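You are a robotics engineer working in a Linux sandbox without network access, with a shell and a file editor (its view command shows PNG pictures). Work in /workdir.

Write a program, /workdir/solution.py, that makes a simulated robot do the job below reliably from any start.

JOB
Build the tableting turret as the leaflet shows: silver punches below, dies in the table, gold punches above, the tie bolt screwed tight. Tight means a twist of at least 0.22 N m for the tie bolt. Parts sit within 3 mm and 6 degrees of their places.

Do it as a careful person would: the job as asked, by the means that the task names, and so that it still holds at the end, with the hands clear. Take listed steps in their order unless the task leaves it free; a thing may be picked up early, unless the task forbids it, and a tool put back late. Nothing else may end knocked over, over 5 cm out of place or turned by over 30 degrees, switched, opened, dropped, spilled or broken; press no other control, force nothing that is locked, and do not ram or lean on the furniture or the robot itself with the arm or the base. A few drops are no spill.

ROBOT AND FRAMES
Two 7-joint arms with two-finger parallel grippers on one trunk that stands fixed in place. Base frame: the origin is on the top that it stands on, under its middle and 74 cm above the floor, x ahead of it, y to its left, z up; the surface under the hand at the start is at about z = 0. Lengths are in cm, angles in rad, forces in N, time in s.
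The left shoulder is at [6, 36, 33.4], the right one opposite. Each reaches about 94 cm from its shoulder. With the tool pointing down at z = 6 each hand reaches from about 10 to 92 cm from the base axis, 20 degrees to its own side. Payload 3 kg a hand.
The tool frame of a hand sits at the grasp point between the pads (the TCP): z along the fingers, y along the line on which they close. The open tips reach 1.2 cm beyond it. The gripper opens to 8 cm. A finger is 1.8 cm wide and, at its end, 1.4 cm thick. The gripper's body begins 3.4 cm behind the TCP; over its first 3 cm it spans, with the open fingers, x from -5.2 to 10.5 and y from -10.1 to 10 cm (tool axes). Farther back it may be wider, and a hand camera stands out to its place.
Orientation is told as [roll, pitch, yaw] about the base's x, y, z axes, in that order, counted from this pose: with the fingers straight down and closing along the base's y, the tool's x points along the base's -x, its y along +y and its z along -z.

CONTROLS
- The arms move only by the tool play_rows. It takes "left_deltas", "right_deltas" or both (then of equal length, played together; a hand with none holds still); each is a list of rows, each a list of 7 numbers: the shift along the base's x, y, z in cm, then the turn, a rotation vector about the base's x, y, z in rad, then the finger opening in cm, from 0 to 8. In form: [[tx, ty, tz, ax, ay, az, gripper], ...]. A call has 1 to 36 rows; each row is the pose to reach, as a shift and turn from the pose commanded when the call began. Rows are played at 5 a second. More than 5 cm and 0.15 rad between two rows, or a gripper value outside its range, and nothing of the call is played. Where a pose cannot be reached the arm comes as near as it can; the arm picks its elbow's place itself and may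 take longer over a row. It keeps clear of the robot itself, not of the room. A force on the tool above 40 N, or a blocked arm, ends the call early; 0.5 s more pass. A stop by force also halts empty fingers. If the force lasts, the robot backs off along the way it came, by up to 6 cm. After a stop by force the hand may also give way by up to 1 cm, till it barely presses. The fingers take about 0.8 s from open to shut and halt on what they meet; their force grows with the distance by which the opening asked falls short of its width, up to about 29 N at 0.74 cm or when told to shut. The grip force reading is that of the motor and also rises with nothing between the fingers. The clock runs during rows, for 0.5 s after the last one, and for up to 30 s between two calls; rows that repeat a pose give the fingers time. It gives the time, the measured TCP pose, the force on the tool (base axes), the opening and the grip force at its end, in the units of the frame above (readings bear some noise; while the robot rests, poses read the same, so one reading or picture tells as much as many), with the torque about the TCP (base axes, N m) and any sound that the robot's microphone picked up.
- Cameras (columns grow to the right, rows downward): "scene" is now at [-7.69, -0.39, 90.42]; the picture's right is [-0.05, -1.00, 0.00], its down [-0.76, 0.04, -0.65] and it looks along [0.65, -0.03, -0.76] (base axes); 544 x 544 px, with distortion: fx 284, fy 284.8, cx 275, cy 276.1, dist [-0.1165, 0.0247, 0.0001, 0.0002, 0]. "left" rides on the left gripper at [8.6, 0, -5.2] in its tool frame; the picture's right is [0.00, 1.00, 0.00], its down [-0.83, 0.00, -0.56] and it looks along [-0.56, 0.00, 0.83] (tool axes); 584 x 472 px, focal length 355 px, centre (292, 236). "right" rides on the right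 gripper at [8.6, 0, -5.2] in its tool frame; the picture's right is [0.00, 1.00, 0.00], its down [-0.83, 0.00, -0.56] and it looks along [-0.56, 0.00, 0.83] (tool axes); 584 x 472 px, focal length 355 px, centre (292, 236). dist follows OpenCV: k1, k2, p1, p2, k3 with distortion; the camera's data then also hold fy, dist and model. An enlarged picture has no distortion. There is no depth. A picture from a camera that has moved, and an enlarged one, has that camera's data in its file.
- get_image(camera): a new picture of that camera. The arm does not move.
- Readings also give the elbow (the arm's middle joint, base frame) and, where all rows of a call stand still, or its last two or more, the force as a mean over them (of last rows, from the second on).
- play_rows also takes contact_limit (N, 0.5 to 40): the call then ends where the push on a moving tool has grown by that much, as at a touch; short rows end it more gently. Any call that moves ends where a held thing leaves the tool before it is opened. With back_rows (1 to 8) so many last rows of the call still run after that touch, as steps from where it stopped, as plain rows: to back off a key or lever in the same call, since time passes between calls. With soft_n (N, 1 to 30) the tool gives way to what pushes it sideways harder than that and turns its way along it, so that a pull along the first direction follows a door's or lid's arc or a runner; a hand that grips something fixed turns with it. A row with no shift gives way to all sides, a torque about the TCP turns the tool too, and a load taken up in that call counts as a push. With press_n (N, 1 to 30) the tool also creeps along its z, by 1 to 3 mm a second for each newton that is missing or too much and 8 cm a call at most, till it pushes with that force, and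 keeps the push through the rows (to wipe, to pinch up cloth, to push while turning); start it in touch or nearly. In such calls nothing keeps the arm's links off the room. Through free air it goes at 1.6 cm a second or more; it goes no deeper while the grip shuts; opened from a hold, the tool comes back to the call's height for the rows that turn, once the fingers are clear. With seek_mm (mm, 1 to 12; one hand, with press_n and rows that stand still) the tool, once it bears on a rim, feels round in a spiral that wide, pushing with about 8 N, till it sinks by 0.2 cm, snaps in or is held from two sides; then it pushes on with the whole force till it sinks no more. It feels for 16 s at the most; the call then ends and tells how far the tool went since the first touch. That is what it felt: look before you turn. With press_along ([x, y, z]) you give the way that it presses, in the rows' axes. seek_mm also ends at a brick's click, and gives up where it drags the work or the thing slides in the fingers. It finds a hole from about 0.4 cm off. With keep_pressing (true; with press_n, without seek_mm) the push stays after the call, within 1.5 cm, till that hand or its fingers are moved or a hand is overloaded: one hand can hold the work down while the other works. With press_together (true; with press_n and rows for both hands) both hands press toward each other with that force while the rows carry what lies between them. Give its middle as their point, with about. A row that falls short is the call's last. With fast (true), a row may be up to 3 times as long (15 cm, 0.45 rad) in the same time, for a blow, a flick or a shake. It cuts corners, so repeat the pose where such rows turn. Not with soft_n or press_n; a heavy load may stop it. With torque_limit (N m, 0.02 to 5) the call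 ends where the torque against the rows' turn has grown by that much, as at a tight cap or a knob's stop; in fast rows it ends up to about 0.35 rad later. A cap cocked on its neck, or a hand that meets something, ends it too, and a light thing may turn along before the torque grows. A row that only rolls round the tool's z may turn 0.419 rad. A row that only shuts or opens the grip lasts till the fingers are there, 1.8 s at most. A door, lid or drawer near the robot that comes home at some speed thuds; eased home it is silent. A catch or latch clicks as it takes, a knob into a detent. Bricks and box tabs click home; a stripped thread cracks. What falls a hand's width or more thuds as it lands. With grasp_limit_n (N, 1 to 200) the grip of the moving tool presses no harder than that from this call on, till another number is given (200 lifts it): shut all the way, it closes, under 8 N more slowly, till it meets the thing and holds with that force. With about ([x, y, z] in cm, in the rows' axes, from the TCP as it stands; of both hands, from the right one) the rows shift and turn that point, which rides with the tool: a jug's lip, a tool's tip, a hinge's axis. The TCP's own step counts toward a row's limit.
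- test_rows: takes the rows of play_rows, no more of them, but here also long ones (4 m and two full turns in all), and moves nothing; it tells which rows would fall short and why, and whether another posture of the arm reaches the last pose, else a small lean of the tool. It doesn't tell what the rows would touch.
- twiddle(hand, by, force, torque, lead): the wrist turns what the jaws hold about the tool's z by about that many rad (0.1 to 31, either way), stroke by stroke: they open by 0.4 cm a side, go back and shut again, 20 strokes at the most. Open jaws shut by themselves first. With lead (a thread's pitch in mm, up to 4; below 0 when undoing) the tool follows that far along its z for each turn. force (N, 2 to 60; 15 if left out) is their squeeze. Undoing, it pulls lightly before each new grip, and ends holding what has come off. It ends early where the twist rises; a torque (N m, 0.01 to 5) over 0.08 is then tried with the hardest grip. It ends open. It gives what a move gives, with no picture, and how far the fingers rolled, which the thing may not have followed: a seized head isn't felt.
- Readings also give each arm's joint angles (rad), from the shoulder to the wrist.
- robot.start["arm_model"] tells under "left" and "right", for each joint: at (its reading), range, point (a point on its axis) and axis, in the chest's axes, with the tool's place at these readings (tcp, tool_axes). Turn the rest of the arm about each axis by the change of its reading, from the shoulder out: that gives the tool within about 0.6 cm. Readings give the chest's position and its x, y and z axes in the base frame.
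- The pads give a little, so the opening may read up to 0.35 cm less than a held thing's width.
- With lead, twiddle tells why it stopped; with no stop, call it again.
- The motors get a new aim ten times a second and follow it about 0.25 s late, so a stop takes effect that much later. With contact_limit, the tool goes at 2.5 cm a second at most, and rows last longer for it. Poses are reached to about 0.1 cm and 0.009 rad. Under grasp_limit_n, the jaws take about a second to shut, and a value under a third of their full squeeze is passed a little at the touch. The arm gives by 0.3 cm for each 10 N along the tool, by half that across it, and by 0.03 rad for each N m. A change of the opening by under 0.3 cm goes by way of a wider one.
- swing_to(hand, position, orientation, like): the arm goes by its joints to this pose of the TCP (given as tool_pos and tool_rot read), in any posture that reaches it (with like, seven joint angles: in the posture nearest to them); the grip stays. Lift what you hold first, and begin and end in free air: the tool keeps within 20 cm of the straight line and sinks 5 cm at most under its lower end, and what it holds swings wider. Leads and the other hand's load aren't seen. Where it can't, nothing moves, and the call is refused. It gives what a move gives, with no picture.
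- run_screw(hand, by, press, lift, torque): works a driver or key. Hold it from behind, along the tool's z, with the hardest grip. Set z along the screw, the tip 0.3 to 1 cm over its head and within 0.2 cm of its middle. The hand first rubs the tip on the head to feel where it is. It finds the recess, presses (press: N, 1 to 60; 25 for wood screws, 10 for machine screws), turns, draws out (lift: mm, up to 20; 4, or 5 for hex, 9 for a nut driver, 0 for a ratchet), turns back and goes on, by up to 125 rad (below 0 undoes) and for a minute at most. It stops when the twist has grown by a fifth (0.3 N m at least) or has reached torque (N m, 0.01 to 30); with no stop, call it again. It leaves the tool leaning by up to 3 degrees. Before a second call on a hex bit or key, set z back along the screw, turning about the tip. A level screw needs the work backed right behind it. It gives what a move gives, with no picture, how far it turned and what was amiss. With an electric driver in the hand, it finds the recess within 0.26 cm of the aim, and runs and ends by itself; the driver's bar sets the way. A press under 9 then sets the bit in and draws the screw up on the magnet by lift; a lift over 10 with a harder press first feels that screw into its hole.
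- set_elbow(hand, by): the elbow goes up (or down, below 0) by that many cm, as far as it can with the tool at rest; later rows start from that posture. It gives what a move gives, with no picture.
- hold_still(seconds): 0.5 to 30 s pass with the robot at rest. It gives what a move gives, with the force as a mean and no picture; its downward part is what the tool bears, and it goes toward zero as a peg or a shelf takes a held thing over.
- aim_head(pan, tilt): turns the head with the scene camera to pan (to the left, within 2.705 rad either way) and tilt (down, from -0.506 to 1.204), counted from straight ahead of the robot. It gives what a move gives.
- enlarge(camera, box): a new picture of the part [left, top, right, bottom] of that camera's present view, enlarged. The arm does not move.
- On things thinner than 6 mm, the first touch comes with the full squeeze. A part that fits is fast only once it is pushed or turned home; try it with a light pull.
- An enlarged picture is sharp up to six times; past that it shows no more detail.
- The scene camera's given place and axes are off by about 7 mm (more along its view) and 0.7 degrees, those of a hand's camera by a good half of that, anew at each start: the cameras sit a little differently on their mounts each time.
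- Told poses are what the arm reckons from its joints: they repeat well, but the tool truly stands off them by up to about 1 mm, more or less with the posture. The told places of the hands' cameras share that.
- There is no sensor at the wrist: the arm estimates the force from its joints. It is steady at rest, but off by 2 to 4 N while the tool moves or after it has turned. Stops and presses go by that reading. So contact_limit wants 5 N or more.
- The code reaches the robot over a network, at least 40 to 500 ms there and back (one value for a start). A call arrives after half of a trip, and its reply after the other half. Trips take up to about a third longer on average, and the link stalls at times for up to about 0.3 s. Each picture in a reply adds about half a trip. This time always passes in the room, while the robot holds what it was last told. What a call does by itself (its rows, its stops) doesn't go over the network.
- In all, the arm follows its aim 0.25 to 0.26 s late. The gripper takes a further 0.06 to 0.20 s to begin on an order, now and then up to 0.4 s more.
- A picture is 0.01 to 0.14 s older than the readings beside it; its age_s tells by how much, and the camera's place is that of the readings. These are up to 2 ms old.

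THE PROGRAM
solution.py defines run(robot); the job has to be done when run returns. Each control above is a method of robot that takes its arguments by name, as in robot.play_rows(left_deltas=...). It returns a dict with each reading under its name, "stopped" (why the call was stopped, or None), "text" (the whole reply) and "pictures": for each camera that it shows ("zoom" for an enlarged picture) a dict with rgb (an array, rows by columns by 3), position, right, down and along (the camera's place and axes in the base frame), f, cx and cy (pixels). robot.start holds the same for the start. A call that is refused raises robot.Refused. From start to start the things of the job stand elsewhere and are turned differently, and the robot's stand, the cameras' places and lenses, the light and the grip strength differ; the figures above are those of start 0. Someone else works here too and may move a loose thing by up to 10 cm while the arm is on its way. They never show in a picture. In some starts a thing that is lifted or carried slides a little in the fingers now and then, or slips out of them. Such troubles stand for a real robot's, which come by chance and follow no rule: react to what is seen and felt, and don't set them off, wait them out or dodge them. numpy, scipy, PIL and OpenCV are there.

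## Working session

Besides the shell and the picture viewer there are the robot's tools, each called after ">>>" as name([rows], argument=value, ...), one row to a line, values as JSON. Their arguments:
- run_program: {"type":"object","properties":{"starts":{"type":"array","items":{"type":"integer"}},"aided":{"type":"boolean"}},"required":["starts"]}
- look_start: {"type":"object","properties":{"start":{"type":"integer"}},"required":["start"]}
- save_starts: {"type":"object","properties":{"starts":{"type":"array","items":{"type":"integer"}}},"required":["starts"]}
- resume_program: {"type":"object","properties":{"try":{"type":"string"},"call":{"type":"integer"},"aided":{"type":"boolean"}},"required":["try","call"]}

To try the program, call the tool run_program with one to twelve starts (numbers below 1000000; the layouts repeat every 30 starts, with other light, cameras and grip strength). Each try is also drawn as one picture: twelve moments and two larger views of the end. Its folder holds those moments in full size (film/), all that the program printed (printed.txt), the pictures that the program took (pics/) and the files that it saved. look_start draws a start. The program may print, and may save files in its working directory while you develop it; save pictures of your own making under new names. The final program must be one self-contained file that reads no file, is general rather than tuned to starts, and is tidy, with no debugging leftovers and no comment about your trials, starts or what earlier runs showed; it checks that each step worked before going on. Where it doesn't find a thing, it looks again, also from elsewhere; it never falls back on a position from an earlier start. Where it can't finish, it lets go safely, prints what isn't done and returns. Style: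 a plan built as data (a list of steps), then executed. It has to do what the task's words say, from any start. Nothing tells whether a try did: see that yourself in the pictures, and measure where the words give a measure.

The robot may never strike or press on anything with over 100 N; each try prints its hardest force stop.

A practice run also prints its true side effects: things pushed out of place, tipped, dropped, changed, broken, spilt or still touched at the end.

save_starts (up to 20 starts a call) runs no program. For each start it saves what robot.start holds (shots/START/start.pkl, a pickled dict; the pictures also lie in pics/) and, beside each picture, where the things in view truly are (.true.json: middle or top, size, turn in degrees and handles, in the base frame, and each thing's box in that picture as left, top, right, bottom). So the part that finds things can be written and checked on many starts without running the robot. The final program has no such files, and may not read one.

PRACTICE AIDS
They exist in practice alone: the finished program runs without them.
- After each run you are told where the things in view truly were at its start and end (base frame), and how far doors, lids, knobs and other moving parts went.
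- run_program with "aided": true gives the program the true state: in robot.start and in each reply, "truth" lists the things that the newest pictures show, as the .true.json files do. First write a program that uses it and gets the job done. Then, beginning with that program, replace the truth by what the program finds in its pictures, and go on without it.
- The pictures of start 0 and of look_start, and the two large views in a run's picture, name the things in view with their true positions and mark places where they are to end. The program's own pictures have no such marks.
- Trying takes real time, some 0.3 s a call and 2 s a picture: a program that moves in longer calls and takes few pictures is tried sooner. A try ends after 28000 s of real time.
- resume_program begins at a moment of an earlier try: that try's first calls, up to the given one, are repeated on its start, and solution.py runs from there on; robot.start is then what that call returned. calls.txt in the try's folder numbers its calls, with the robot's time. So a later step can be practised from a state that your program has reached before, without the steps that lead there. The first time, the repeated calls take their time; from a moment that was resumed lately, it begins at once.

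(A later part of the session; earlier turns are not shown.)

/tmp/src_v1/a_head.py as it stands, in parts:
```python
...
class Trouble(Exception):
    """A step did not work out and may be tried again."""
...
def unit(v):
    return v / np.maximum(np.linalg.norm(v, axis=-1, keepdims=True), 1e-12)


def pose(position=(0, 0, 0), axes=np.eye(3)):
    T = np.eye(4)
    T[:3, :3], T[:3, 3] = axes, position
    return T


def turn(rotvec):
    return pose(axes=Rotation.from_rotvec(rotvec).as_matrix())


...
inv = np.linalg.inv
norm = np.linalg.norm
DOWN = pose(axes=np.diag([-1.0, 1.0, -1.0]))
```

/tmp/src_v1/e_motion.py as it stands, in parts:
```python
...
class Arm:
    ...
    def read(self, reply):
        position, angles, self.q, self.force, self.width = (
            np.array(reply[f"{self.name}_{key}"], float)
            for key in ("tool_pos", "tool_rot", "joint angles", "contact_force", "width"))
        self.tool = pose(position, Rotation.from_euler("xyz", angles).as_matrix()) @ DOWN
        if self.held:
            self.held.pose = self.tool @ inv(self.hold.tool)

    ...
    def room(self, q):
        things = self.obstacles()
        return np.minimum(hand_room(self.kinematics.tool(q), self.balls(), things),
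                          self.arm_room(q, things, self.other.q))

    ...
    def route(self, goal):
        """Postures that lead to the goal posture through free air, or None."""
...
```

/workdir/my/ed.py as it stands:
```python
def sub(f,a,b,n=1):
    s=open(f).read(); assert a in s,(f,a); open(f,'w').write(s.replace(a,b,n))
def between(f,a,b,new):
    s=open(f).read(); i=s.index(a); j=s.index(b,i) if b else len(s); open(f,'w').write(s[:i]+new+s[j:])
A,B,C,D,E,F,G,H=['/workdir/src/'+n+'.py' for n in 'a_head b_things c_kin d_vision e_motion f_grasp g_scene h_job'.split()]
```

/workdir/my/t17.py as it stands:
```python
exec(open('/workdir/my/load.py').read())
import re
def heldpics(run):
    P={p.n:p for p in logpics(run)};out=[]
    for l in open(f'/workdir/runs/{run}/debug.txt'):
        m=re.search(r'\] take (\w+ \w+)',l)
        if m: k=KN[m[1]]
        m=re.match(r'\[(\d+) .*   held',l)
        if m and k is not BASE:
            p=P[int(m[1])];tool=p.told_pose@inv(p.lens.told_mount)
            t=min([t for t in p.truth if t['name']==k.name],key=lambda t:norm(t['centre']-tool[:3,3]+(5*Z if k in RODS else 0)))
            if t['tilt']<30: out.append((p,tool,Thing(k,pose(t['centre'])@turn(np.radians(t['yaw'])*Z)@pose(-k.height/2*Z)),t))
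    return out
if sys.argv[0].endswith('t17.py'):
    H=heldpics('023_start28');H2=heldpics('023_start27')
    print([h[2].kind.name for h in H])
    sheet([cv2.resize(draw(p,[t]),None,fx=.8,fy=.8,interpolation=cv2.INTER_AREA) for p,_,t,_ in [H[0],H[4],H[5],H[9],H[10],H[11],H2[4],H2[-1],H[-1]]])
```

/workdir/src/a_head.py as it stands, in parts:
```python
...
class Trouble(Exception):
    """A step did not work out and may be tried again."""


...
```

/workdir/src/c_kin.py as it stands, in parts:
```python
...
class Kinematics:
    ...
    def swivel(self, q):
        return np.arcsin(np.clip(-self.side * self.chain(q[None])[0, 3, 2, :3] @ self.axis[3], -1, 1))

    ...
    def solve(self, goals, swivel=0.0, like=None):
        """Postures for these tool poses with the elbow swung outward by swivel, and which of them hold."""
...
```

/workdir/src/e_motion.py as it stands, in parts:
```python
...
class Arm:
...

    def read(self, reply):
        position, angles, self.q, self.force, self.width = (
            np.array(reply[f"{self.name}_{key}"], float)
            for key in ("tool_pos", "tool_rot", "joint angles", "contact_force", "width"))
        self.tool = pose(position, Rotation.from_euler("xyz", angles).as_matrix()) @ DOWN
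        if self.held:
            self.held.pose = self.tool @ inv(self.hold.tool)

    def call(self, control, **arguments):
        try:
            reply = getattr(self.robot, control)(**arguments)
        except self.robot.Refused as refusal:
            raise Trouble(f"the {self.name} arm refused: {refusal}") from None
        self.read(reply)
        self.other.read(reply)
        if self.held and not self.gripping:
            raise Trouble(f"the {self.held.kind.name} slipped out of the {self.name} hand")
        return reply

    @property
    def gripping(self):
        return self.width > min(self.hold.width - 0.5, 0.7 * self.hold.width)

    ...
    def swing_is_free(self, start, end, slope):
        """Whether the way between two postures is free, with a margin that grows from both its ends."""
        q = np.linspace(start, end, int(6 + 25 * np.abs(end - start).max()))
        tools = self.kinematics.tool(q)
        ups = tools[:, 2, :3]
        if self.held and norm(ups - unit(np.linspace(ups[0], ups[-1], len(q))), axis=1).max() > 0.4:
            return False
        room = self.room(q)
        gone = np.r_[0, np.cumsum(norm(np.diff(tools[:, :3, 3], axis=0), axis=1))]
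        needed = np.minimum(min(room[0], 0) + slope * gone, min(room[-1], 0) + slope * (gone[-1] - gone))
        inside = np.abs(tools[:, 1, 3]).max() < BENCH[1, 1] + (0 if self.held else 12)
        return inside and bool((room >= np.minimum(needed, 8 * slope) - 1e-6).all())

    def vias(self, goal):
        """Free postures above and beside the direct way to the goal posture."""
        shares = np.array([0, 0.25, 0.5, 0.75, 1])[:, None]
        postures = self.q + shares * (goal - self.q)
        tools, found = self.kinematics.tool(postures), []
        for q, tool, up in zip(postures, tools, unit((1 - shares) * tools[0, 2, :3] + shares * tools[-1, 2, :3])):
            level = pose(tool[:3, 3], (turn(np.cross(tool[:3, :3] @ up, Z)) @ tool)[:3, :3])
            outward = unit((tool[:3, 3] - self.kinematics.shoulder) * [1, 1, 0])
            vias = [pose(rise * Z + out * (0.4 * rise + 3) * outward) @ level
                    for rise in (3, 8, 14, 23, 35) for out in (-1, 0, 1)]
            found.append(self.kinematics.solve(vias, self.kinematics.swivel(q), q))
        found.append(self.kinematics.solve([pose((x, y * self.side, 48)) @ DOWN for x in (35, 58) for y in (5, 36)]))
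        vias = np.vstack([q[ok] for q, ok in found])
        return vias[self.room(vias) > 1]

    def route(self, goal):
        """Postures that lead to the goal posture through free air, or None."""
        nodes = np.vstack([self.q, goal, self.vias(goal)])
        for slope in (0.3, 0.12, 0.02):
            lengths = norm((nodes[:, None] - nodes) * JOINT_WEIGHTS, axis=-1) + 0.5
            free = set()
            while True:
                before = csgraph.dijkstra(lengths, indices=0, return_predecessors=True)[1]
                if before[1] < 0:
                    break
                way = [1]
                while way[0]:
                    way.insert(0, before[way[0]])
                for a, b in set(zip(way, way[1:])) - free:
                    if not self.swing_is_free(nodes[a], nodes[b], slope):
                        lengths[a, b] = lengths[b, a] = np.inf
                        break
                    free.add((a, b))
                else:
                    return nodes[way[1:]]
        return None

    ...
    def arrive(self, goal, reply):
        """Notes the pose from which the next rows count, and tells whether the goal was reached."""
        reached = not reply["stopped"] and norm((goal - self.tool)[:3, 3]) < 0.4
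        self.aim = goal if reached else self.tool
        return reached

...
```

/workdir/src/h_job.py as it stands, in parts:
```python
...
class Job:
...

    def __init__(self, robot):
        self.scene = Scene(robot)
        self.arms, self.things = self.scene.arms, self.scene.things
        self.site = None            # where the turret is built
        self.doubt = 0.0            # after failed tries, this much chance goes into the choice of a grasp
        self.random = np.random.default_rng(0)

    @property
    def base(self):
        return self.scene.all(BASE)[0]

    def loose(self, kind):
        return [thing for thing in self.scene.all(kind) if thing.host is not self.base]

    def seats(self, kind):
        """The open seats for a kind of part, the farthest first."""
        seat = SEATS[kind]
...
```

```bash
cd /workdir && ls runs | tail -20; ls runs/023_start28; cat runs/023_start28/debug.txt | head -150
```

```text
019_start13
019_start2
019_start7
019_start9
020_start14
021_start14
022_start2
023_start0
023_start1
023_start10
023_start14
023_start20
023_start24
023_start27
023_start28
023_start3
023_start4
023_start8
023_start9
024_start13
calls.txt
debug.txt
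film
film.png
log.pkl
pics
printed.txt
solution.py
states.pkl
[0 0s cpu1] STEP find the parts 
[10 17s cpu4] lower punch block [([61.3, -24.5, 1.5], 89, 0.94), ([61.2, -30.0, 1.5], 89, 0.5), ([61.4, -18.9, 1.5], 89, 0.47)]
[10 17s cpu9] upper punch block [([60.4, 10.4, 2.7], 110, 0.97), ([62.5, 5.6, 2.7], -70, 0.79), ([64.4, 0.4, 2.7], -70, 0.55)]
[10 17s cpu14] leaflet [([50.3, -0.1, -0.0], 89, 0.86), ([40.6, -4.9, 0.0], 86, 0.52), ([50.2, -7.7, -0.0], 89, 0.47)]
[40 80s cpu20] calibrated 57 [[-0.22, 0.29, 0.3, -0.12, 0.14, -0.01, -0.09], [-0.38, 0.39, 0.59, -0.22, 0.42, 0.4, 0.68]]
[40 80s cpu30] turret base [([78.5, 2.4, 6.6], -3, 0.96), ([82.3, -19.2, 6.6], 1, 0.57), ([76.7, -0.6, 6.6], 32, 0.35)]
[40 80s cpu38] die table [([82.6, -19.0, 3.8], 90, 0.97), ([76.3, 3.1, 3.8], 59, 0.4), ([86.4, -22.9, 3.8], 0, 0.33)]
[40 80s cpu42] punch guide [([79.9, 20.5, 2.2], 36, 0.98), ([80.7, 25.7, 2.2], 36, 0.3), ([79.1, 15.1, 2.2], 36, 0.28)]
[40 80s cpu44] tray [([74.5, -35.5, 0.5], 90, 0.97)]
[40 80s cpu50] ring die [([56.3, -7.7, 1.1], 0, 0.96), ([71.7, -9.9, 1.1], 0, 0.95), ([51.6, -29.1, 1.1], 0, 0.94), ([85.6, -34.2, 1.1], 0, 0.94), ([83.4, 22.4, 1.1], 0, 0.63), ([77.0, 17.7, 1.1], 0, 0.56)]
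[40 80s cpu98] tie bolt [([60.2, 22.0, 6.9], 0, 0.82), ([43.7, 21.7, 1.5], 179, 0.58), ([49.6, 4.5, 1.2], 93, 0.56)]
[40 80s cpu106] calibrated 110 [[-0.22, 0.28, 0.35, -0.14, 0.12, -0.05, -0.21], [-0.36, 0.37, 0.72, -0.29, 0.4, 0.34, 0.35]]
[40 80s cpu106] STEP bring the turret base within reach 
[40 80s cpu115] site [-4.0, 5.0, 0.0] 9.73 [] 0
[40 80s cpu117] take turret base [78.4, 2.4, 6.6] left cost 0.59 w 3.0 tilt 15
[42 112s cpu117]    seen 0.95 moved [-0.02, 0.03, -0.0] ('off', [-0.18, 0.06, -0.03], 'tilt', 0, 'yaw', np.float64(0.3))
[45 117s cpu117]    shut 2.97 err [0.05, 0.03, 0.01] F [1.1, -0.1, -3.2]
[46 118s cpu117] TROUBLE the turret base did not come up 
[47 119s cpu117]    put [70.8, 42.0, 0.0] cost 0.32
[50 125s cpu117]    held ('off', [0.22, -0.05, 0.13], 'tilt', 1, 'yaw', np.float64(4.2)) w 2.94 F [0.6, 1.5, -25.6]
[52 128s cpu117]    lowered; left 0.23 err [-0.0, 0.02] F [-1.4, 0.4, -19.8]
[55 131s cpu117]    rest 1.0 moved [-0.17, 0.08, -0.0] ('off', [0.04, -0.1, -0.03], 'tilt', 0, 'yaw', np.float64(4.0))
[55 131s cpu117] STEP bring the turret base within reach 
[55 131s cpu125] site [0.0, 0.0, 0.0] 18.9 [] 1
[55 131s cpu133] site [-2.5, -3.0, 0.0] 21.9 [] 1
[55 131s cpu139] site [-5.0, -6.0, 0.0] 21.9 [] 1
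[55 131s cpu146] site [-7.0, -8.5, 0.0] 21.9 [] 0
[55 131s cpu147] take turret base [70.7, 42.1, 6.6] left cost 0.13 w 3.0 tilt 0
[57 163s cpu147]    seen 0.98 moved [-0.03, -0.0, -0.0] ('off', [-0.16, -0.02, -0.03], 'tilt', 0, 'yaw', np.float64(0.3))
[60 168s cpu147]    shut 2.98 err [0.08, 0.09, 0.01] F [1.8, -1.0, 1.0]
[61 169s cpu147] TROUBLE the turret base did not come up 
[62 170s cpu147]    put [48.8, 42.0, 0.0] cost 0.44
[65 174s cpu147]    held ('off', [0.01, -0.03, -0.03], 'tilt', 0, 'yaw', np.float64(-0.0)) w 2.98 F [-2.6, -0.5, -24.3]
[67 178s cpu147]    lowered; left 0.01 err [0.05, -0.06] F [1.3, 0.0, -23.8]
[70 181s cpu147]    rest 0.98 moved [-0.07, -0.09, -0.0] ('off', [-0.06, 0.0, -0.03], 'tilt', 0, 'yaw', np.float64(0.0))
[70 181s cpu147] STEP bring the turret base within reach 
[70 181s cpu157] site [0.0, 0.0, 0.0] 6.38 [] 0
[70 181s cpu157] STEP lay out the parts within reach 
[70 181s cpu165] STEP fit lower punch 1 of 4 
[70 181s cpu169] take lower punch [61.7, -15.8, 7.5] left cost 1.18 w 1.1 tilt 0
[72 206s cpu169]    seen 0.97 moved [-0.04, -0.1, -0.0] ('off', [-0.11, -0.03, -0.03], 'tilt', 0)
[75 212s cpu169]    shut 1.06 err [-0.0, 0.01, -0.04] F [-0.7, 1.9, -0.8]
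[76 213s cpu169]    put [50.7, 45.2, 1.2] cost 0.72
[79 218s cpu170]    held ('off', [-0.11, -0.05, 0.08], 'tilt', 0) w 1.06 F [-0.9, 1.2, -3.7]
[79 218s cpu170]    host 0.8 0.99 moved [-0.02, 0.05, -0.0] ('off', [-0.15, -0.04, -0.03], 'tilt', 0, 'yaw', np.float64(0.2))
[82 223s cpu170]    lowered; left 0.01 err [0.02, -0.02] F [0.8, -0.5, -4.5]
[85 226s cpu170]    rest 0.92 moved [-0.03, 0.01, -0.03] ('off', [-0.16, -0.05, -0.03], 'tilt', 0)
[85 226s cpu170] STEP fit lower punch 2 of 4 
[85 226s cpu174] take lower punch [61.6, -21.3, 7.5] left cost 1.41 w 1.1 tilt 15
[87 234s cpu174]    seen 0.98 moved [-0.05, 0.07, -0.0] ('off', [-0.12, 0.14, -0.03], 'tilt', 0)
[90 239s cpu174]    shut 1.06 err [-0.03, -0.01, -0.01] F [-1.3, 0.1, 0.8]
[91 241s cpu174]    put [52.0, 40.1, 1.2] cost 0.62
[94 246s cpu174]    held ('off', [0.09, -0.04, 0.02], 'tilt', 0) w 1.06 F [0.8, 3.0, -2.5]
[94 246s cpu174]    host 0.86 0.98 moved [0.06, -0.02, -0.0] ('off', [-0.08, -0.06, -0.03], 'tilt', 0, 'yaw', np.float64(0.1))
[97 251s cpu174]    lowered; left 0.03 err [0.05, 0.05] F [-0.6, -0.4, -3.3]
[100 254s cpu174]    rest 0.92 moved [0.0, 0.0, -0.23] ('off', [-0.09, -0.06, -0.03], 'tilt', 0)
[100 254s cpu174] STEP fit lower punch 3 of 4 
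[100 254s cpu177] take lower punch [61.6, -26.8, 7.5] left cost 1.75 w 1.1 tilt 15
[103 262s cpu177]    seen 0.97 moved [-0.06, 0.08, -0.0] ('off', [-0.11, 0.14, -0.03], 'tilt', 0)
[106 268s cpu177]    shut 1.08 err [-0.01, 0.0, 0.05] F [-0.9, -1.7, -0.9]
[107 269s cpu177]    put [45.5, 43.8, 1.2] cost 0.85
[112 278s cpu179]    held ('off', [0.12, -0.01, -0.01], 'tilt', 0) w 1.08 F [1.6, 2.0, -2.1]
[112 278s cpu179]    host 0.65 0.99 moved [0.03, -0.02, -0.0] ('off', [-0.06, -0.08, -0.03], 'tilt', 0, 'yaw', np.float64(0.1))
[115 284s cpu179]    lowered; left 0.05 err [0.06, -0.01] F [-0.3, -0.5, -2.3]
[118 287s cpu179]    rest 0.92 moved [-0.02, -0.04, -0.11] ('off', [-0.05, -0.09, -0.03], 'tilt', 0)
[118 287s cpu179] STEP fit lower punch 4 of 4 
[118 287s cpu181] take lower punch [61.5, -32.3, 7.5] left cost 2.11 w 1.1 tilt 30
[121 293s cpu181]    seen 0.93 moved [0.09, -0.11, -0.0] ('off', [0.05, -0.06, -0.03], 'tilt', 0)
[124 298s cpu181]    shut 1.06 err [-0.0, -0.0, -0.03] F [0.0, -0.2, 0.6]
[125 300s cpu181]    put [46.9, 38.6, 1.2] cost 0.82
[128 305s cpu181]    held ('off', [-0.15, -0.04, 0.02], 'tilt', 0) w 1.06 F [-1.6, -4.1, -0.4]
[128 305s cpu181]    host 0.18 0.35 moved [-0.09, 0.09, 0.0] ('off', [-0.15, 0.01, -0.03], 'tilt', 0, 'yaw', np.float64(1.4))
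[131 311s cpu181]    lowered; left 0.05 err [0.0, -0.02] F [-0.8, -0.9, -2.7]
[134 314s cpu181]    rest 0.91 moved [-0.01, 0.02, 0.05] ('off', [-0.15, -0.08, -0.03], 'tilt', 0)
[134 314s cpu181] STEP fit the die table 
[134 314s cpu182] take die table [82.6, -19.0, 3.8] right cost 2.29 w 3.0 tilt 30
[137 322s cpu183]    seen 0.98 moved [-0.04, -0.04, 0.0] ('off', [-0.13, 0.02, -0.05], 'tilt', 0, 'yaw', np.float64(0.8))
[140 327s cpu183]    shut 2.97 err [0.04, -0.03, -0.03] F [-1.9, 0.0, -0.7]
[141 329s cpu183]    put [48.8, 41.9, 12.4] cost 0.88
[144 332s cpu183]    held ('off', [0.02, -0.2, 0.04], 'tilt', 0, 'yaw', np.float64(0.1)) w 2.97 F [-0.8, 0.9, -5.8]
[144 332s cpu183]    host 0.0 0.0 moved [0.0, 0.0, 0.0] ('off', [-0.06, -0.08, -0.03], 'tilt', 0, 'yaw', np.float64(0.1))
[147 337s cpu183]    lowered; left -0.04 err [0.01, -0.04] F [0.6, 1.9, -1.5]
[150 341s cpu183]    rest 0.95 moved [-0.05, -0.0, 0.02] ('off', [-0.06, -0.08, -0.01], 'tilt', 0, 'yaw', np.float64(0.1))
[150 341s cpu183] STEP fit ring die 1 of 4 
[150 341s cpu185] take ring die [56.3, -7.7, 1.1] left cost 2.19 w 3.0 tilt 15
[156 356s cpu186]    seen 0.94 moved [0.01, -0.03, -0.0] ('off', [-0.12, 0.04, 0.01], 'tilt', 0)
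[159 361s cpu186]    shut 2.91 err [0.02, 0.03, -0.0] F [-1.2, 1.6, 0.2]
[160 362s cpu186]    put [50.7, 45.2, 13.2] cost 0.93
[163 366s cpu186]    held ('off', [-0.06, -0.0, 0.09], 'tilt', 0) w 2.91 F [-0.1, 0.5, -3.4]
[163 366s cpu186]    host 0.89 0.98 moved [-0.01, 0.08, -0.0] ('off', [-0.06, 0.0, -0.01], 'tilt', 0, 'yaw', np.float64(-0.0))
[166 370s cpu186]    lowered; left -0.03 err [-0.01, -0.03] F [0.4, -0.3, -0.6]
[169 373s cpu186]    rest 0.9 moved [-0.01, -0.01, -0.16] ('off', [-0.06, -0.01, 0.03], 'tilt', 0)
[169 373s cpu186] STEP fit ring die 2 of 4 
[169 373s cpu189] take ring die [71.7, -9.9, 1.1] left cost 2.02 w 3.0 tilt 15
[172 381s cpu189]    seen 0.96 moved [-0.0, 0.02, -0.0] ('off', [-0.07, 0.1, 0.01], 'tilt', 0)
[175 387s cpu189]    shut 2.92 err [-0.02, -0.03, 0.02] F [0.0, -1.1, 0.0]
[176 388s cpu189]    put [52.1, 40.1, 13.2] cost 0.99
[179 393s cpu189]    held ('off', [-0.01, 0.08, 0.01], 'tilt', 0) w 2.92 F [3.7, 4.1, -3.7]
[179 393s cpu189]    host 0.89 0.97 moved [0.04, -0.01, 0.0] ('off', [-0.02, -0.01, -0.01], 'tilt', 0, 'yaw', np.float64(-0.0))
[182 398s cpu189]    lowered; left 0.03 err [0.05, 0.03] F [1.5, -0.1, -0.6]
[185 400s cpu189]    rest 0.97 moved [-0.01, -0.0, -0.23] ('off', [-0.03, -0.01, 0.03], 'tilt', 0)
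[185 400s cpu189] STEP fit ring die 3 of 4 
[185 400s cpu201] take ring die [51.6, -29.1, 1.1] right cost 1.58 w 3.0 tilt 15
[188 418s cpu201]    seen 0.9 moved [-0.08, -0.07, 0.0] ('off', [-0.12, -0.03, 0.01], 'tilt', 0)
[191 423s cpu201]    shut 2.9 err [-0.02, -0.02, -0.02] F [-0.4, 0.1, 0.7]
[192 424s cpu202]    put [76.8, -8.0, 0.0] cost 0.53
[195 430s cpu202]    held ('off', [0.14, 0.0, 0.01], 'tilt', 0) w 2.9 F [-0.7, 1.4, 1.0]
[197 433s cpu202]    lowered; left -0.0 err [0.03, 0.03] F [-1.7, -0.5, 3.0]
[200 436s cpu202]    rest 0.9 moved [-0.1, 0.05, -0.0] ('off', [0.14, 0.0, 0.01], 'tilt', 0)
[200 436s cpu203] take ring die [76.7, -7.9, 1.1] left cost 4.05 w 3.0 tilt 15
[204 447s cpu203]    seen 0.97 moved [-0.07, -0.05, -0.0] ('off', [-0.03, 0.01, 0.01], 'tilt', 0)
[207 453s cpu203]    shut 2.91 err [-0.02, 0.0, 0.03] F [0.4, -0.2, 0.6]
[208 454s cpu203]    put [45.6, 43.9, 13.2] cost 1.54
[213 464s cpu204]    held ('off', [-0.01, 0.12, 0.02], 'tilt', 0) w 2.91 F [5.1, 7.2, -4.4]
[213 464s cpu205]    host 0.89 0.96 moved [-0.09, 0.09, 0.0] ('off', [-0.11, 0.08, -0.01], 'tilt', 0, 'yaw', np.float64(-0.3))
[216 469s cpu205]    lowered; left -0.01 err [0.01, -0.05] F [-0.1, -0.2, -1.1]
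[219 472s cpu205]    rest 0.93 moved [-0.0, -0.02, -0.14] ('off', [-0.09, 0.1, 0.03], 'tilt', 0)
[219 472s cpu205] STEP fit ring die 4 of 4 
[219 472s cpu205] take ring die [85.6, -34.2, 1.1] right cost 2.82 w 3.0 tilt 30
[222 479s cpu205]    seen 0.95 moved [-0.09, -0.02, -0.0] ('off', [-0.2, 0.0, 0.01], 'tilt', 0)
[225 484s cpu205]    shut 2.9 err [-0.02, -0.02, 0.0] F [0.2, 0.4, -1.0]
[226 486s cpu206]    put [46.9, 38.8, 13.2] cost 1.03
[229 490s cpu206]    held ('off', [-0.08, -0.21, -0.09], 'tilt', 0) w 2.9 F [-0.4, 2.2, -1.8]
[229 490s cpu206]    host 0.72 0.97 moved [0.07, -0.17, 0.0] ('off', [-0.05, -0.09, -0.01], 'tilt', 0, 'yaw', np.float64(0.6))
[232 495s cpu206]    lowered; left 0.02 err [0.0, -0.0] F [0.5, -0.3, -1.1]
[235 498s cpu206]    rest 0.96 moved [-0.0, -0.0, -0.0] ('off', [-0.01, -0.11, 0.03], 'tilt', 0)
[235 498s cpu206] STEP fit the punch guide 
[235 498s cpu207] take punch guide [79.9, 20.5, 2.2] left cost 1.53 w 3.0 tilt 0
[239 508s cpu207]    seen 0.98 moved [-0.01, -0.04, -0.0] ('off', [-0.1, 0.02, -0.0], 'tilt', 0, 'yaw', np.float64(0.4))
[242 513s cpu207]    shut 2.97 err [-0.03, -0.03, 0.03] F [0.8, -1.3, 0.0]
[243 514s cpu207]    put [48.9, 41.9, 19.4] cost 0.71
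[245 517s cpu207]    held ('off', [-0.12, 0.07, 0.04], 'tilt', 0, 'yaw', np.float64(-0.2)) w 2.95 F [-0.2, 0.5, -6.4]
[245 517s cpu207]    host 0.25 0.54 moved [-0.08, 0.1, -0.0] ('off', [-0.13, 0.0, -0.01], 'tilt', 0, 'yaw', np.float64(0.7))
[248 522s cpu207]    lowered; left -0.03 err [0.03, 0.02] F [0.9, 0.0, -3.2]
[251 524s cpu208]    rest 0.98 moved [-0.02, -0.05, 0.03] ('off', [-0.13, 0.0, 0.04], 'tilt', 0, 'yaw', np.float64(-0.3))
[251 524s cpu208] STEP fit the tie bolt 
[251 524s cpu211] take tie bolt [60.2, 22.0, 6.9] left cost 0.68 w 3.5 tilt 0
[253 530s cpu211]    seen 0.92 moved [-0.02, 0.02, -0.0] ('off', [-0.07, -0.03, 0.1], 'tilt', 6)
[256 536s cpu211]    shut 3.52 err [0.01, -0.03, 0.02] F [0.7, -0.6, 0.1]
[257 538s cpu211]    put [48.8, 42.0, 13.0] cost 0.45
[260 541s cpu211]    held ('off', [-0.03, 0.01, 0.15], 'tilt', 1) w 3.52 F [3.7, -0.7, -4.1]
[260 541s cpu211]    host 0.92 0.99 moved [-0.02, -0.03, 0.0] ('off', [-0.15, -0.03, 0.04], 'tilt', 0, 'yaw', np.float64(1.2))
[263 550s cpu211]    lowered; left 0.07 err [0.13, 0.04] F [3.4, 0.8, -4.0]
[266 553s cpu211]    rest 0.84 moved [0.0, 0.02, 0.22] ('off', [-0.15, -0.03, 0.05], 'tilt', 0)
[266 553s cpu211] STEP screw the tie bolt tight 
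[268 554s cpu212]    host 0.63 0.99 moved [0.02, -0.03, 0.0] ('off', [-0.13, -0.05, 0.04], 'tilt', 0, 'yaw', np.float64(1.5))
[271 627s cpu212]     # twiddle ['fingers rolled: 18.85', 'strokes: 7']
[272 692s cpu212]     # twiddle ['fingers rolled: 10.577', 'strokes: 6', 'stopped: the twist at the wrist rose to the torque asked for']
[274 694s cpu212]    rest 0.9 moved [0.02, 0.01, 0.06] ('off', [-0.13, -0.05, 0.03], 'tilt', 0)
[274 694s cpu212] STEP fit upper punch 1 of 4 
```

View /workdir/start0/pics/000_scene.png

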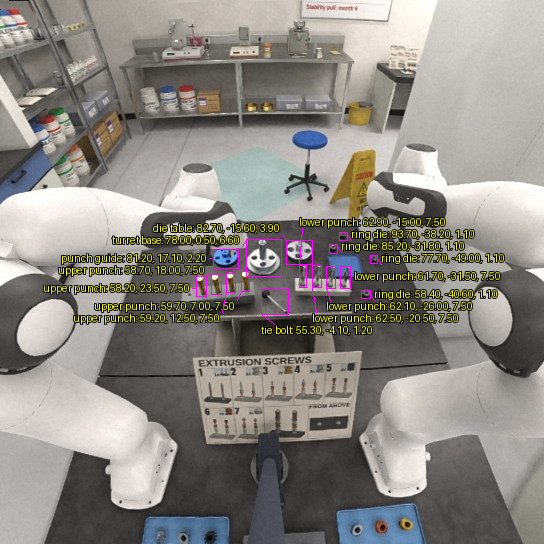

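```bash
cd /workdir && cp -r src /tmp/src_v2 && cat > /tmp/p1.py <<'EOF'
exec(open('/workdir/my/ed.py').read())
between(E,'    def read(self, reply):','    @property\n    def parked','''    def read(self, reply):
        position, angles, self.q, self.force, self.width = (
            np.array(reply[f"{self.name}_{key}"], float)
            for key in ("tool_pos", "tool_rot", "joint angles", "contact_force", "width"))
        self.tool = pose(position, Rotation.from_euler("xyz", angles).as_matrix()) @ DOWN

    def call(self, control, **arguments):
        try:
            reply = getattr(self.robot, control)(**arguments)
        except self.robot.Refused as refusal:
            raise Trouble(f"the {self.name} arm refused: {refusal}") from None
        self.read(reply)
        self.other.read(reply)
        if self.held:
            thing, before = self.held, self.held.middle
            thing.pose = self.tool @ inv(self.hold.tool)
            if self.width < min(self.hold.width - 0.5, 0.7 * self.hold.width):
                self.held, thing.pose = None, pose((0.6 * before + 0.4 * thing.middle) * [1, 1, 0])
                raise Trouble(f"the {thing.kind.name} slipped out of the {self.name} hand", thing)
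        return reply

''')
sub(A,'''    """A step did not work out and may be tried again."""
''','''    """A step did not work out; it may be tried again once the things that it lost track of are found."""

    def __init__(self, what, *lost):
        super().__init__(what)
        self.lost = lost
''')
sub(E,'axis=1).max() > 0.4:\n            return False','axis=1).max() > 0.2:\n            return False')
between(E,'    def vias(self, goal):','    def route(self','''    def vias(self, goal):
        """Free postures above and beside the direct way to the goal posture, none of which tips a load."""
        shares = np.linspace(0, 1, 7)[:, None]
        postures = self.q + shares * (goal - self.q)
        tools, found = self.kinematics.tool(postures), []
        for q, tool, up in zip(postures, tools, unit((1 - shares) * tools[0, 2, :3] + shares * tools[-1, 2, :3])):
            level = pose(tool[:3, 3], (turn(np.cross(tool[:3, :3] @ up, Z)) @ tool)[:3, :3])
            outward = unit((tool[:3, 3] - self.kinematics.shoulder) * [1, 1, 0])
            vias = [pose(rise * Z + out * (0.4 * rise + 3) * outward) @ level
                    for rise in (2, 7, 14, 23, 35) for out in (-1, 0, 1)]
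            vias.append(pose(self.kinematics.shoulder + 45 * outward + 14 * Z, level[:3, :3]))
            found.append(self.kinematics.solve(vias, self.kinematics.swivel(q), q))
        if not self.held:
            found.append(self.kinematics.solve([pose((x, y * self.side, 48)) @ DOWN for x in (35, 58) for y in (5, 36)]))
        vias = np.vstack([q[ok] for q, ok in found])
        return vias[self.room(vias) > 1]

''')
sub(E,'''        reached = not reply["stopped"] and norm((goal - self.tool)[:3, 3]) < 0.4
''','''        reached = not reply["stopped"] and norm((goal - self.tool)[:3, 3]) < 0.4 + 0.03 * norm(self.force)
''')
EOF
python /tmp/p1.py; grep -rh "out of reach" runs/*/debug.txt | head; grep -rh "   # " runs/02[3]*/debug.txt | sed 's/^[^#]*#//' | sed 's/[0-9.]\+/N/g' | sort | uniq -c | sort -rn | head -30
```

```text
[14 19s cpu1]     # play_rows ["right hand out of reach, approached as far as the arm can: row 5 (row 5: the arm would meet the robot's body; short by 0.4 cm and 0.0 rad)"]
[18 22s cpu1]     # play_rows ["right hand out of reach, approached as far as the arm can: row 1 (row 1: the arm would meet the robot's body; short by 0.5 cm and 0.0 rad)"]
[19 23s cpu1]     # play_rows ["right hand out of reach, approached as far as the arm can: row 2 (row 2: the arm would meet the robot's body; short by 0.4 cm and 0.0 rad)"]
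[183 502s cpu154]     # play_rows ['right hand out of reach, approached as far as the arm can: row 3 (row 3: the arm is stretched; short by 0.0 cm and 0.0 rad)', 'the right tool went since the first touch: [-0.06, 0.41, -0.84]', 'stopped in row 3 (right hand): it sank and bears again, or is held from two sides; the commanded pose is now the measured one']
[185 521s cpu154]     # play_rows ['right hand out of reach, approached as far as the arm can: row 3 (row 3: the arm is stretched; short by 0.0 cm and 0.0 rad)', 'the right tool went since the first touch: [-0.14, 0.32, -0.11]']
     17  play_rows ['the left tool went since the first touch: [N, -N, -N]']
      6  play_rows ['stops so far: N, the hardest at N N']
      3  play_rows ['the left tool went since the first touch: [-N, -N, -N]', 'stopped in row N (left hand): it sank and bears again, or is held from two sides; the commanded pose is now the measured one']
      2  twiddle ['fingers rolled: N', 'strokes: N']
      2  twiddle ['fingers rolled: N', 'strokes: N', 'stopped: the twist at the wrist rose to the torque asked for']
      2  swing_to ['stops so far: N, the hardest at N N', 'stopped (left hand): the held thing left the tool; the commanded pose is now the measured one']
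      2  swing_to ['stops so far: N, the hardest at N N', 'stopped (left hand): the force on the tool passed its limit at N N (the readings are from after the stop); the commanded pose is now the measured one']
      2  swing_to ['stopped (left hand): the held thing left the tool; the commanded pose is now the measured one']
      2  play_rows ['the right tool went since the first touch: [N, -N, -N]', 'stopped in row N (right hand): it sank and bears again, or is held from two sides; the commanded pose is now the measured one']
      2  play_rows ['the right tool went since the first touch: [-N, N, -N]']
      2  play_rows ['the right tool went since the first touch: [-N, -N, -N]']
      2  play_rows ['the left tool went since the first touch: [-N, -N, -N]']
      1  play_rows ['the right tool went since the first touch: [-N, N, -N]', 'stopped in row N (right hand): it sank and bears again, or is held from two sides; the commanded pose is now the measured one']
      1  play_rows ['the right tool went since the first touch: [-N, -N, N]']
      1  play_rows ['the left tool went since the first touch: [N, N, -N]', 'stopped in row N (left hand): it sank and bears again, or is held from two sides; the commanded pose is now the measured one']
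      1  play_rows ['the left tool went since the first touch: [-N, N, -N]']
      1  play_rows ['right hand out of reach, approached as far as the arm can: row N (row N: the arm is stretched; short by N cm and N rad)', 'the right tool went since the first touch: [-N, N, -N]']
      1  play_rows ['right hand out of reach, approached as far as the arm can: row N (row N: the arm is stretched; short by N cm and N rad)', 'the right tool went since the first touch: [-N, N, -N]', 'stopped in row N (right hand): it sank and bears again, or is held from two sides; the commanded pose is now the measured one']
```

```bash
cd /workdir && export OMP_NUM_THREADS=1 OPENBLAS_NUM_THREADS=1 && python my/slides.py runs/023_start{3,27,1,10,24} runs/019_* 2>&1 | tail -40; python my/t17.py
```

```text
  48 swing_to turret base t 122.0 moved in tool [-0.27  0.    0.42] at [-2.2  0.1  4.5] tilt 0 0 up [ 0.49 -0.   -0.87] w 2.93
  49 swing_to turret base t 124.5 moved in tool [-0.35  0.02  0.43] at [-2.6  0.1  4.9] tilt 0 0 up [ 0.5  -0.   -0.87] w 2.89
  142 swing_to ring die t 312.2 moved in tool [-0.16 -0.02  0.16] at [-1.2 -0.1  1.7] tilt 2 3 up [ 0.5   0.   -0.87] w 2.93
  188 swing_to ring die t 395.7 moved in tool [-0.23  0.05 -0.02] at [-0.7  0.1  1.5] tilt 0 4 up [ 0.44  0.   -0.9 ] w 2.93
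  300 play_rows tie bolt t 597.2 moved in tool [-0.17  0.    0.26] at [ 1.2 -0.   2.5] tilt 83 90 up [ 0.58 -0.26 -0.77] w 0.65
  301 swing_to tie bolt t 599.2 moved in tool [-0.16 -0.04  0.25] at [ 1.1 -0.   2.8] tilt 90 97 up [ 0.6   0.13 -0.79] w 0.65
  304 play_rows tie bolt t 601.5 moved in tool [ 0.17  0.07 -0.22] at [ 1.2 -0.   2.6] tilt 98 91 up [ 0.58  0.25 -0.77] w 0.65
runs/023_start3 grip 26.0 holds 19
  127 swing_to die table t 315.0 moved in tool [1.26 0.01 0.72] at [-0.1  0.   3.1] tilt 9 12 up [ 0. -0. -1.] w 2.97
  128 swing_to die table t 318.9 moved in tool [-0.94 -0.02 -0.25] at [-1.   0.   2.9] tilt 12 13 up [ 0.7  -0.   -0.71] w 2.97
runs/023_start27 grip 35.0 holds 22
  147 swing_to LOST ring die t 317.5
runs/023_start1 grip 26.0 holds 7
runs/023_start10 grip 43.95 holds 6
runs/023_start24 grip 39.0 holds 7
runs/019_start13 grip 42.0 holds 15
runs/019_start2 grip 28.1 holds 15
runs/019_start7 grip 38.0 holds 16
  46 play_rows turret base t 125.2 moved in tool [-1.02 -0.01  1.72] at [-3.2 -0.   5.6] tilt 0 0 up [ 0.5   0.   -0.87] w 2.96
  47 play_rows LOST turret base t 126.4
runs/019_start9 grip 20.950000000000003 holds 1
['lower punch', 'lower punch', 'lower punch', 'lower punch', 'die table', 'ring die', 'ring die', 'ring die', 'ring die', 'ring die', 'punch guide', 'tie bolt', 'upper punch', 'upper punch', 'upper punch', 'upper punch']
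```

View /workdir/my/m.png

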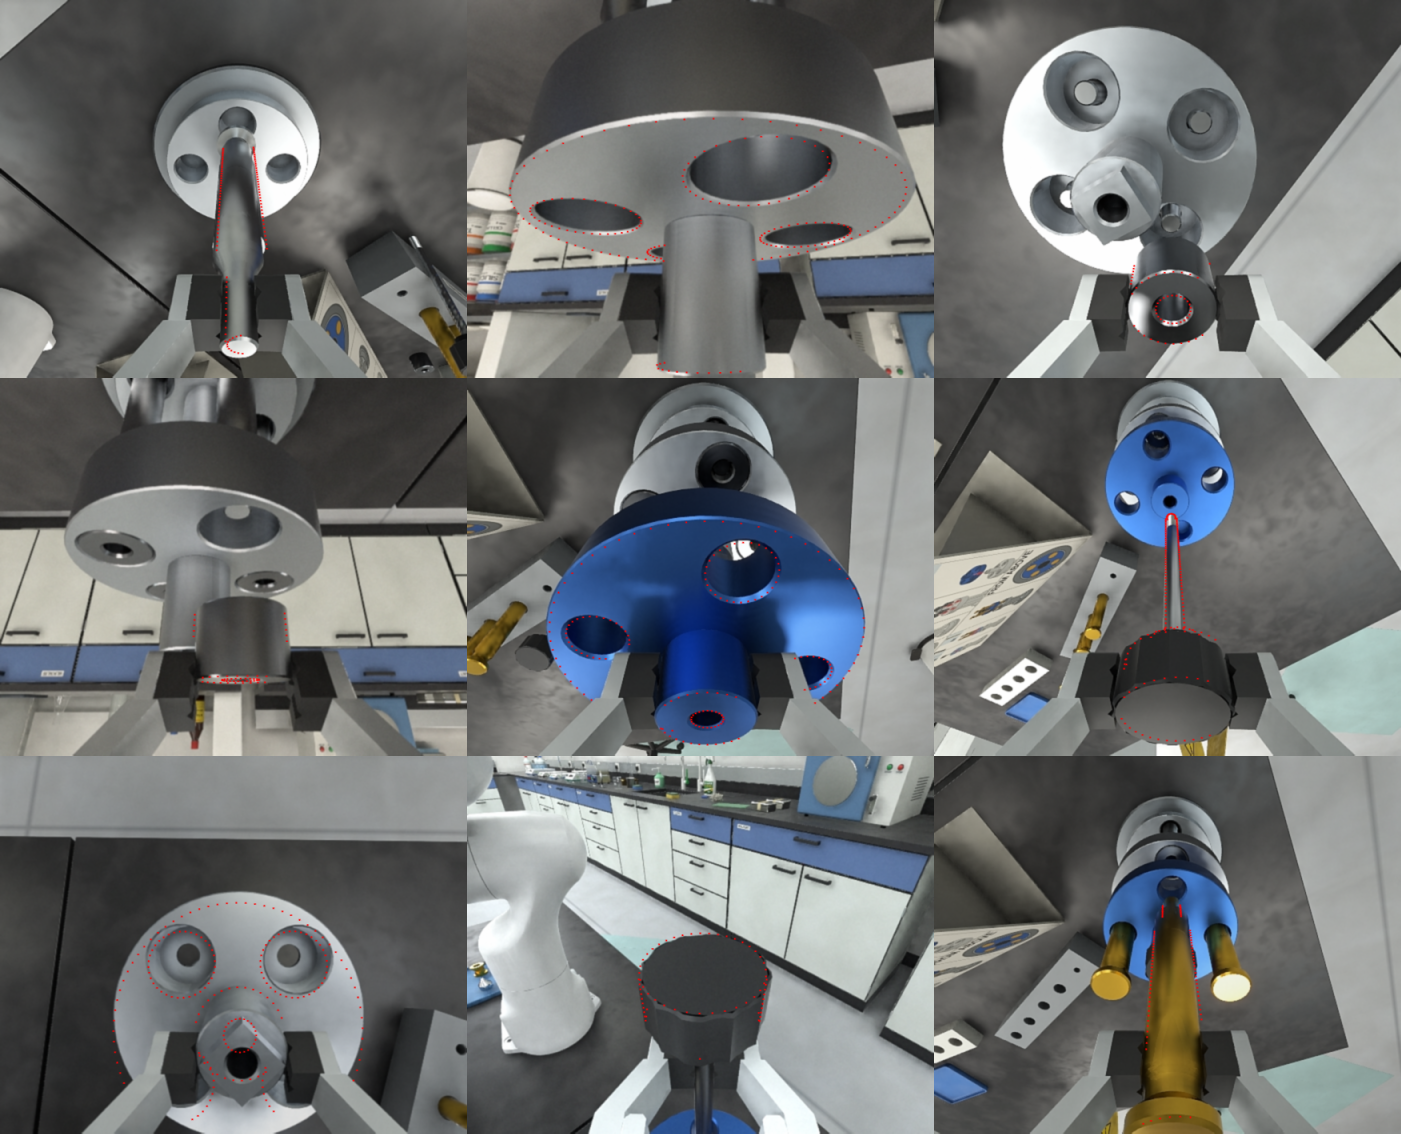

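```bash
cd /workdir && grep -n "passed its limit" -B6 -A3 runs/023*/debug.txt | cut -c1-260 | head -50
```

```text
runs/023_start4/debug.txt-14-[40 86s cpu109] site [-2.0, -1.0, 0.0] 5.24 [] 0
runs/023_start4/debug.txt-15-[40 86s cpu111] take turret base [74.6, -3.0, 6.6] left cost 0.43 w 3.0 tilt 0
runs/023_start4/debug.txt-16-[42 119s cpu111]    seen 0.96 moved [0.03, 0.02, 0.0] ('off', [0.12, 0.05, -0.03], 'tilt', 0, 'yaw', np.float64(-0.3))
runs/023_start4/debug.txt-17-[45 124s cpu111]    shut 2.96 err [-0.02, -0.02, 0.0] F [-0.1, 1.3, 1.2]
runs/023_start4/debug.txt-18-[46 125s cpu111] TROUBLE the turret base did not come up 
runs/023_start4/debug.txt-19-[47 126s cpu111]    put [79.1, 40.0, 0.0] cost 0.3
runs/023_start4/debug.txt:20:[48 128s cpu111]     # swing_to ['stops so far: 1, the hardest at 40 N', 'stopped (left hand): the force on the tool passed its limit at 40 N (the readings are from after the stop); the commanded pose is now the measured one']
runs/023_start4/debug.txt-21-[49 128s cpu111]     # play_rows ['stops so far: 1, the hardest at 40 N']
runs/023_start4/debug.txt-22-[49 128s cpu112]    put [49.1, 44.0, 0.0] cost 0.74
runs/023_start4/debug.txt-23-[50 130s cpu112]     # swing_to ['stops so far: 1, the hardest at 40 N', 'stopped (left hand): the held thing left the tool; the commanded pose is now the measured one']
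--
runs/023_start9/debug.txt-14-[40 84s cpu112] site [-9.5, -3.0, 0.0] 12.98 [] 0
runs/023_start9/debug.txt-15-[40 84s cpu114] take turret base [82.5, -1.5, 6.6] left cost 0.99 w 3.0 tilt 30
runs/023_start9/debug.txt-16-[42 116s cpu115]    seen 0.93 moved [-0.01, -0.0, -0.0] ('off', [-0.04, -0.02, -0.03], 'tilt', 0, 'yaw', np.float64(-0.7))
runs/023_start9/debug.txt-17-[45 122s cpu115]    shut 2.99 err [-0.04, -0.05, -0.01] F [-0.7, -2.5, -0.7]
runs/023_start9/debug.txt-18-[46 122s cpu115] TROUBLE the turret base did not come up 
runs/023_start9/debug.txt-19-[47 123s cpu115]    put [44.6, 36.0, 0.0] cost 0.58
runs/023_start9/debug.txt:20:[48 126s cpu115]     # swing_to ['stops so far: 1, the hardest at 40 N', 'stopped (left hand): the force on the tool passed its limit at 40 N (the readings are from after the stop); the commanded pose is now the measured one']
runs/023_start9/debug.txt-21-[49 126s cpu115]     # play_rows ['stops so far: 1, the hardest at 40 N']
runs/023_start9/debug.txt-22-[49 126s cpu115]    put [44.6, 44.0, 0.0] cost 0.57
runs/023_start9/debug.txt-23-[50 128s cpu116]     # swing_to ['stops so far: 1, the hardest at 40 N', 'stopped (left hand): the held thing left the tool; the commanded pose is now the measured one']
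```

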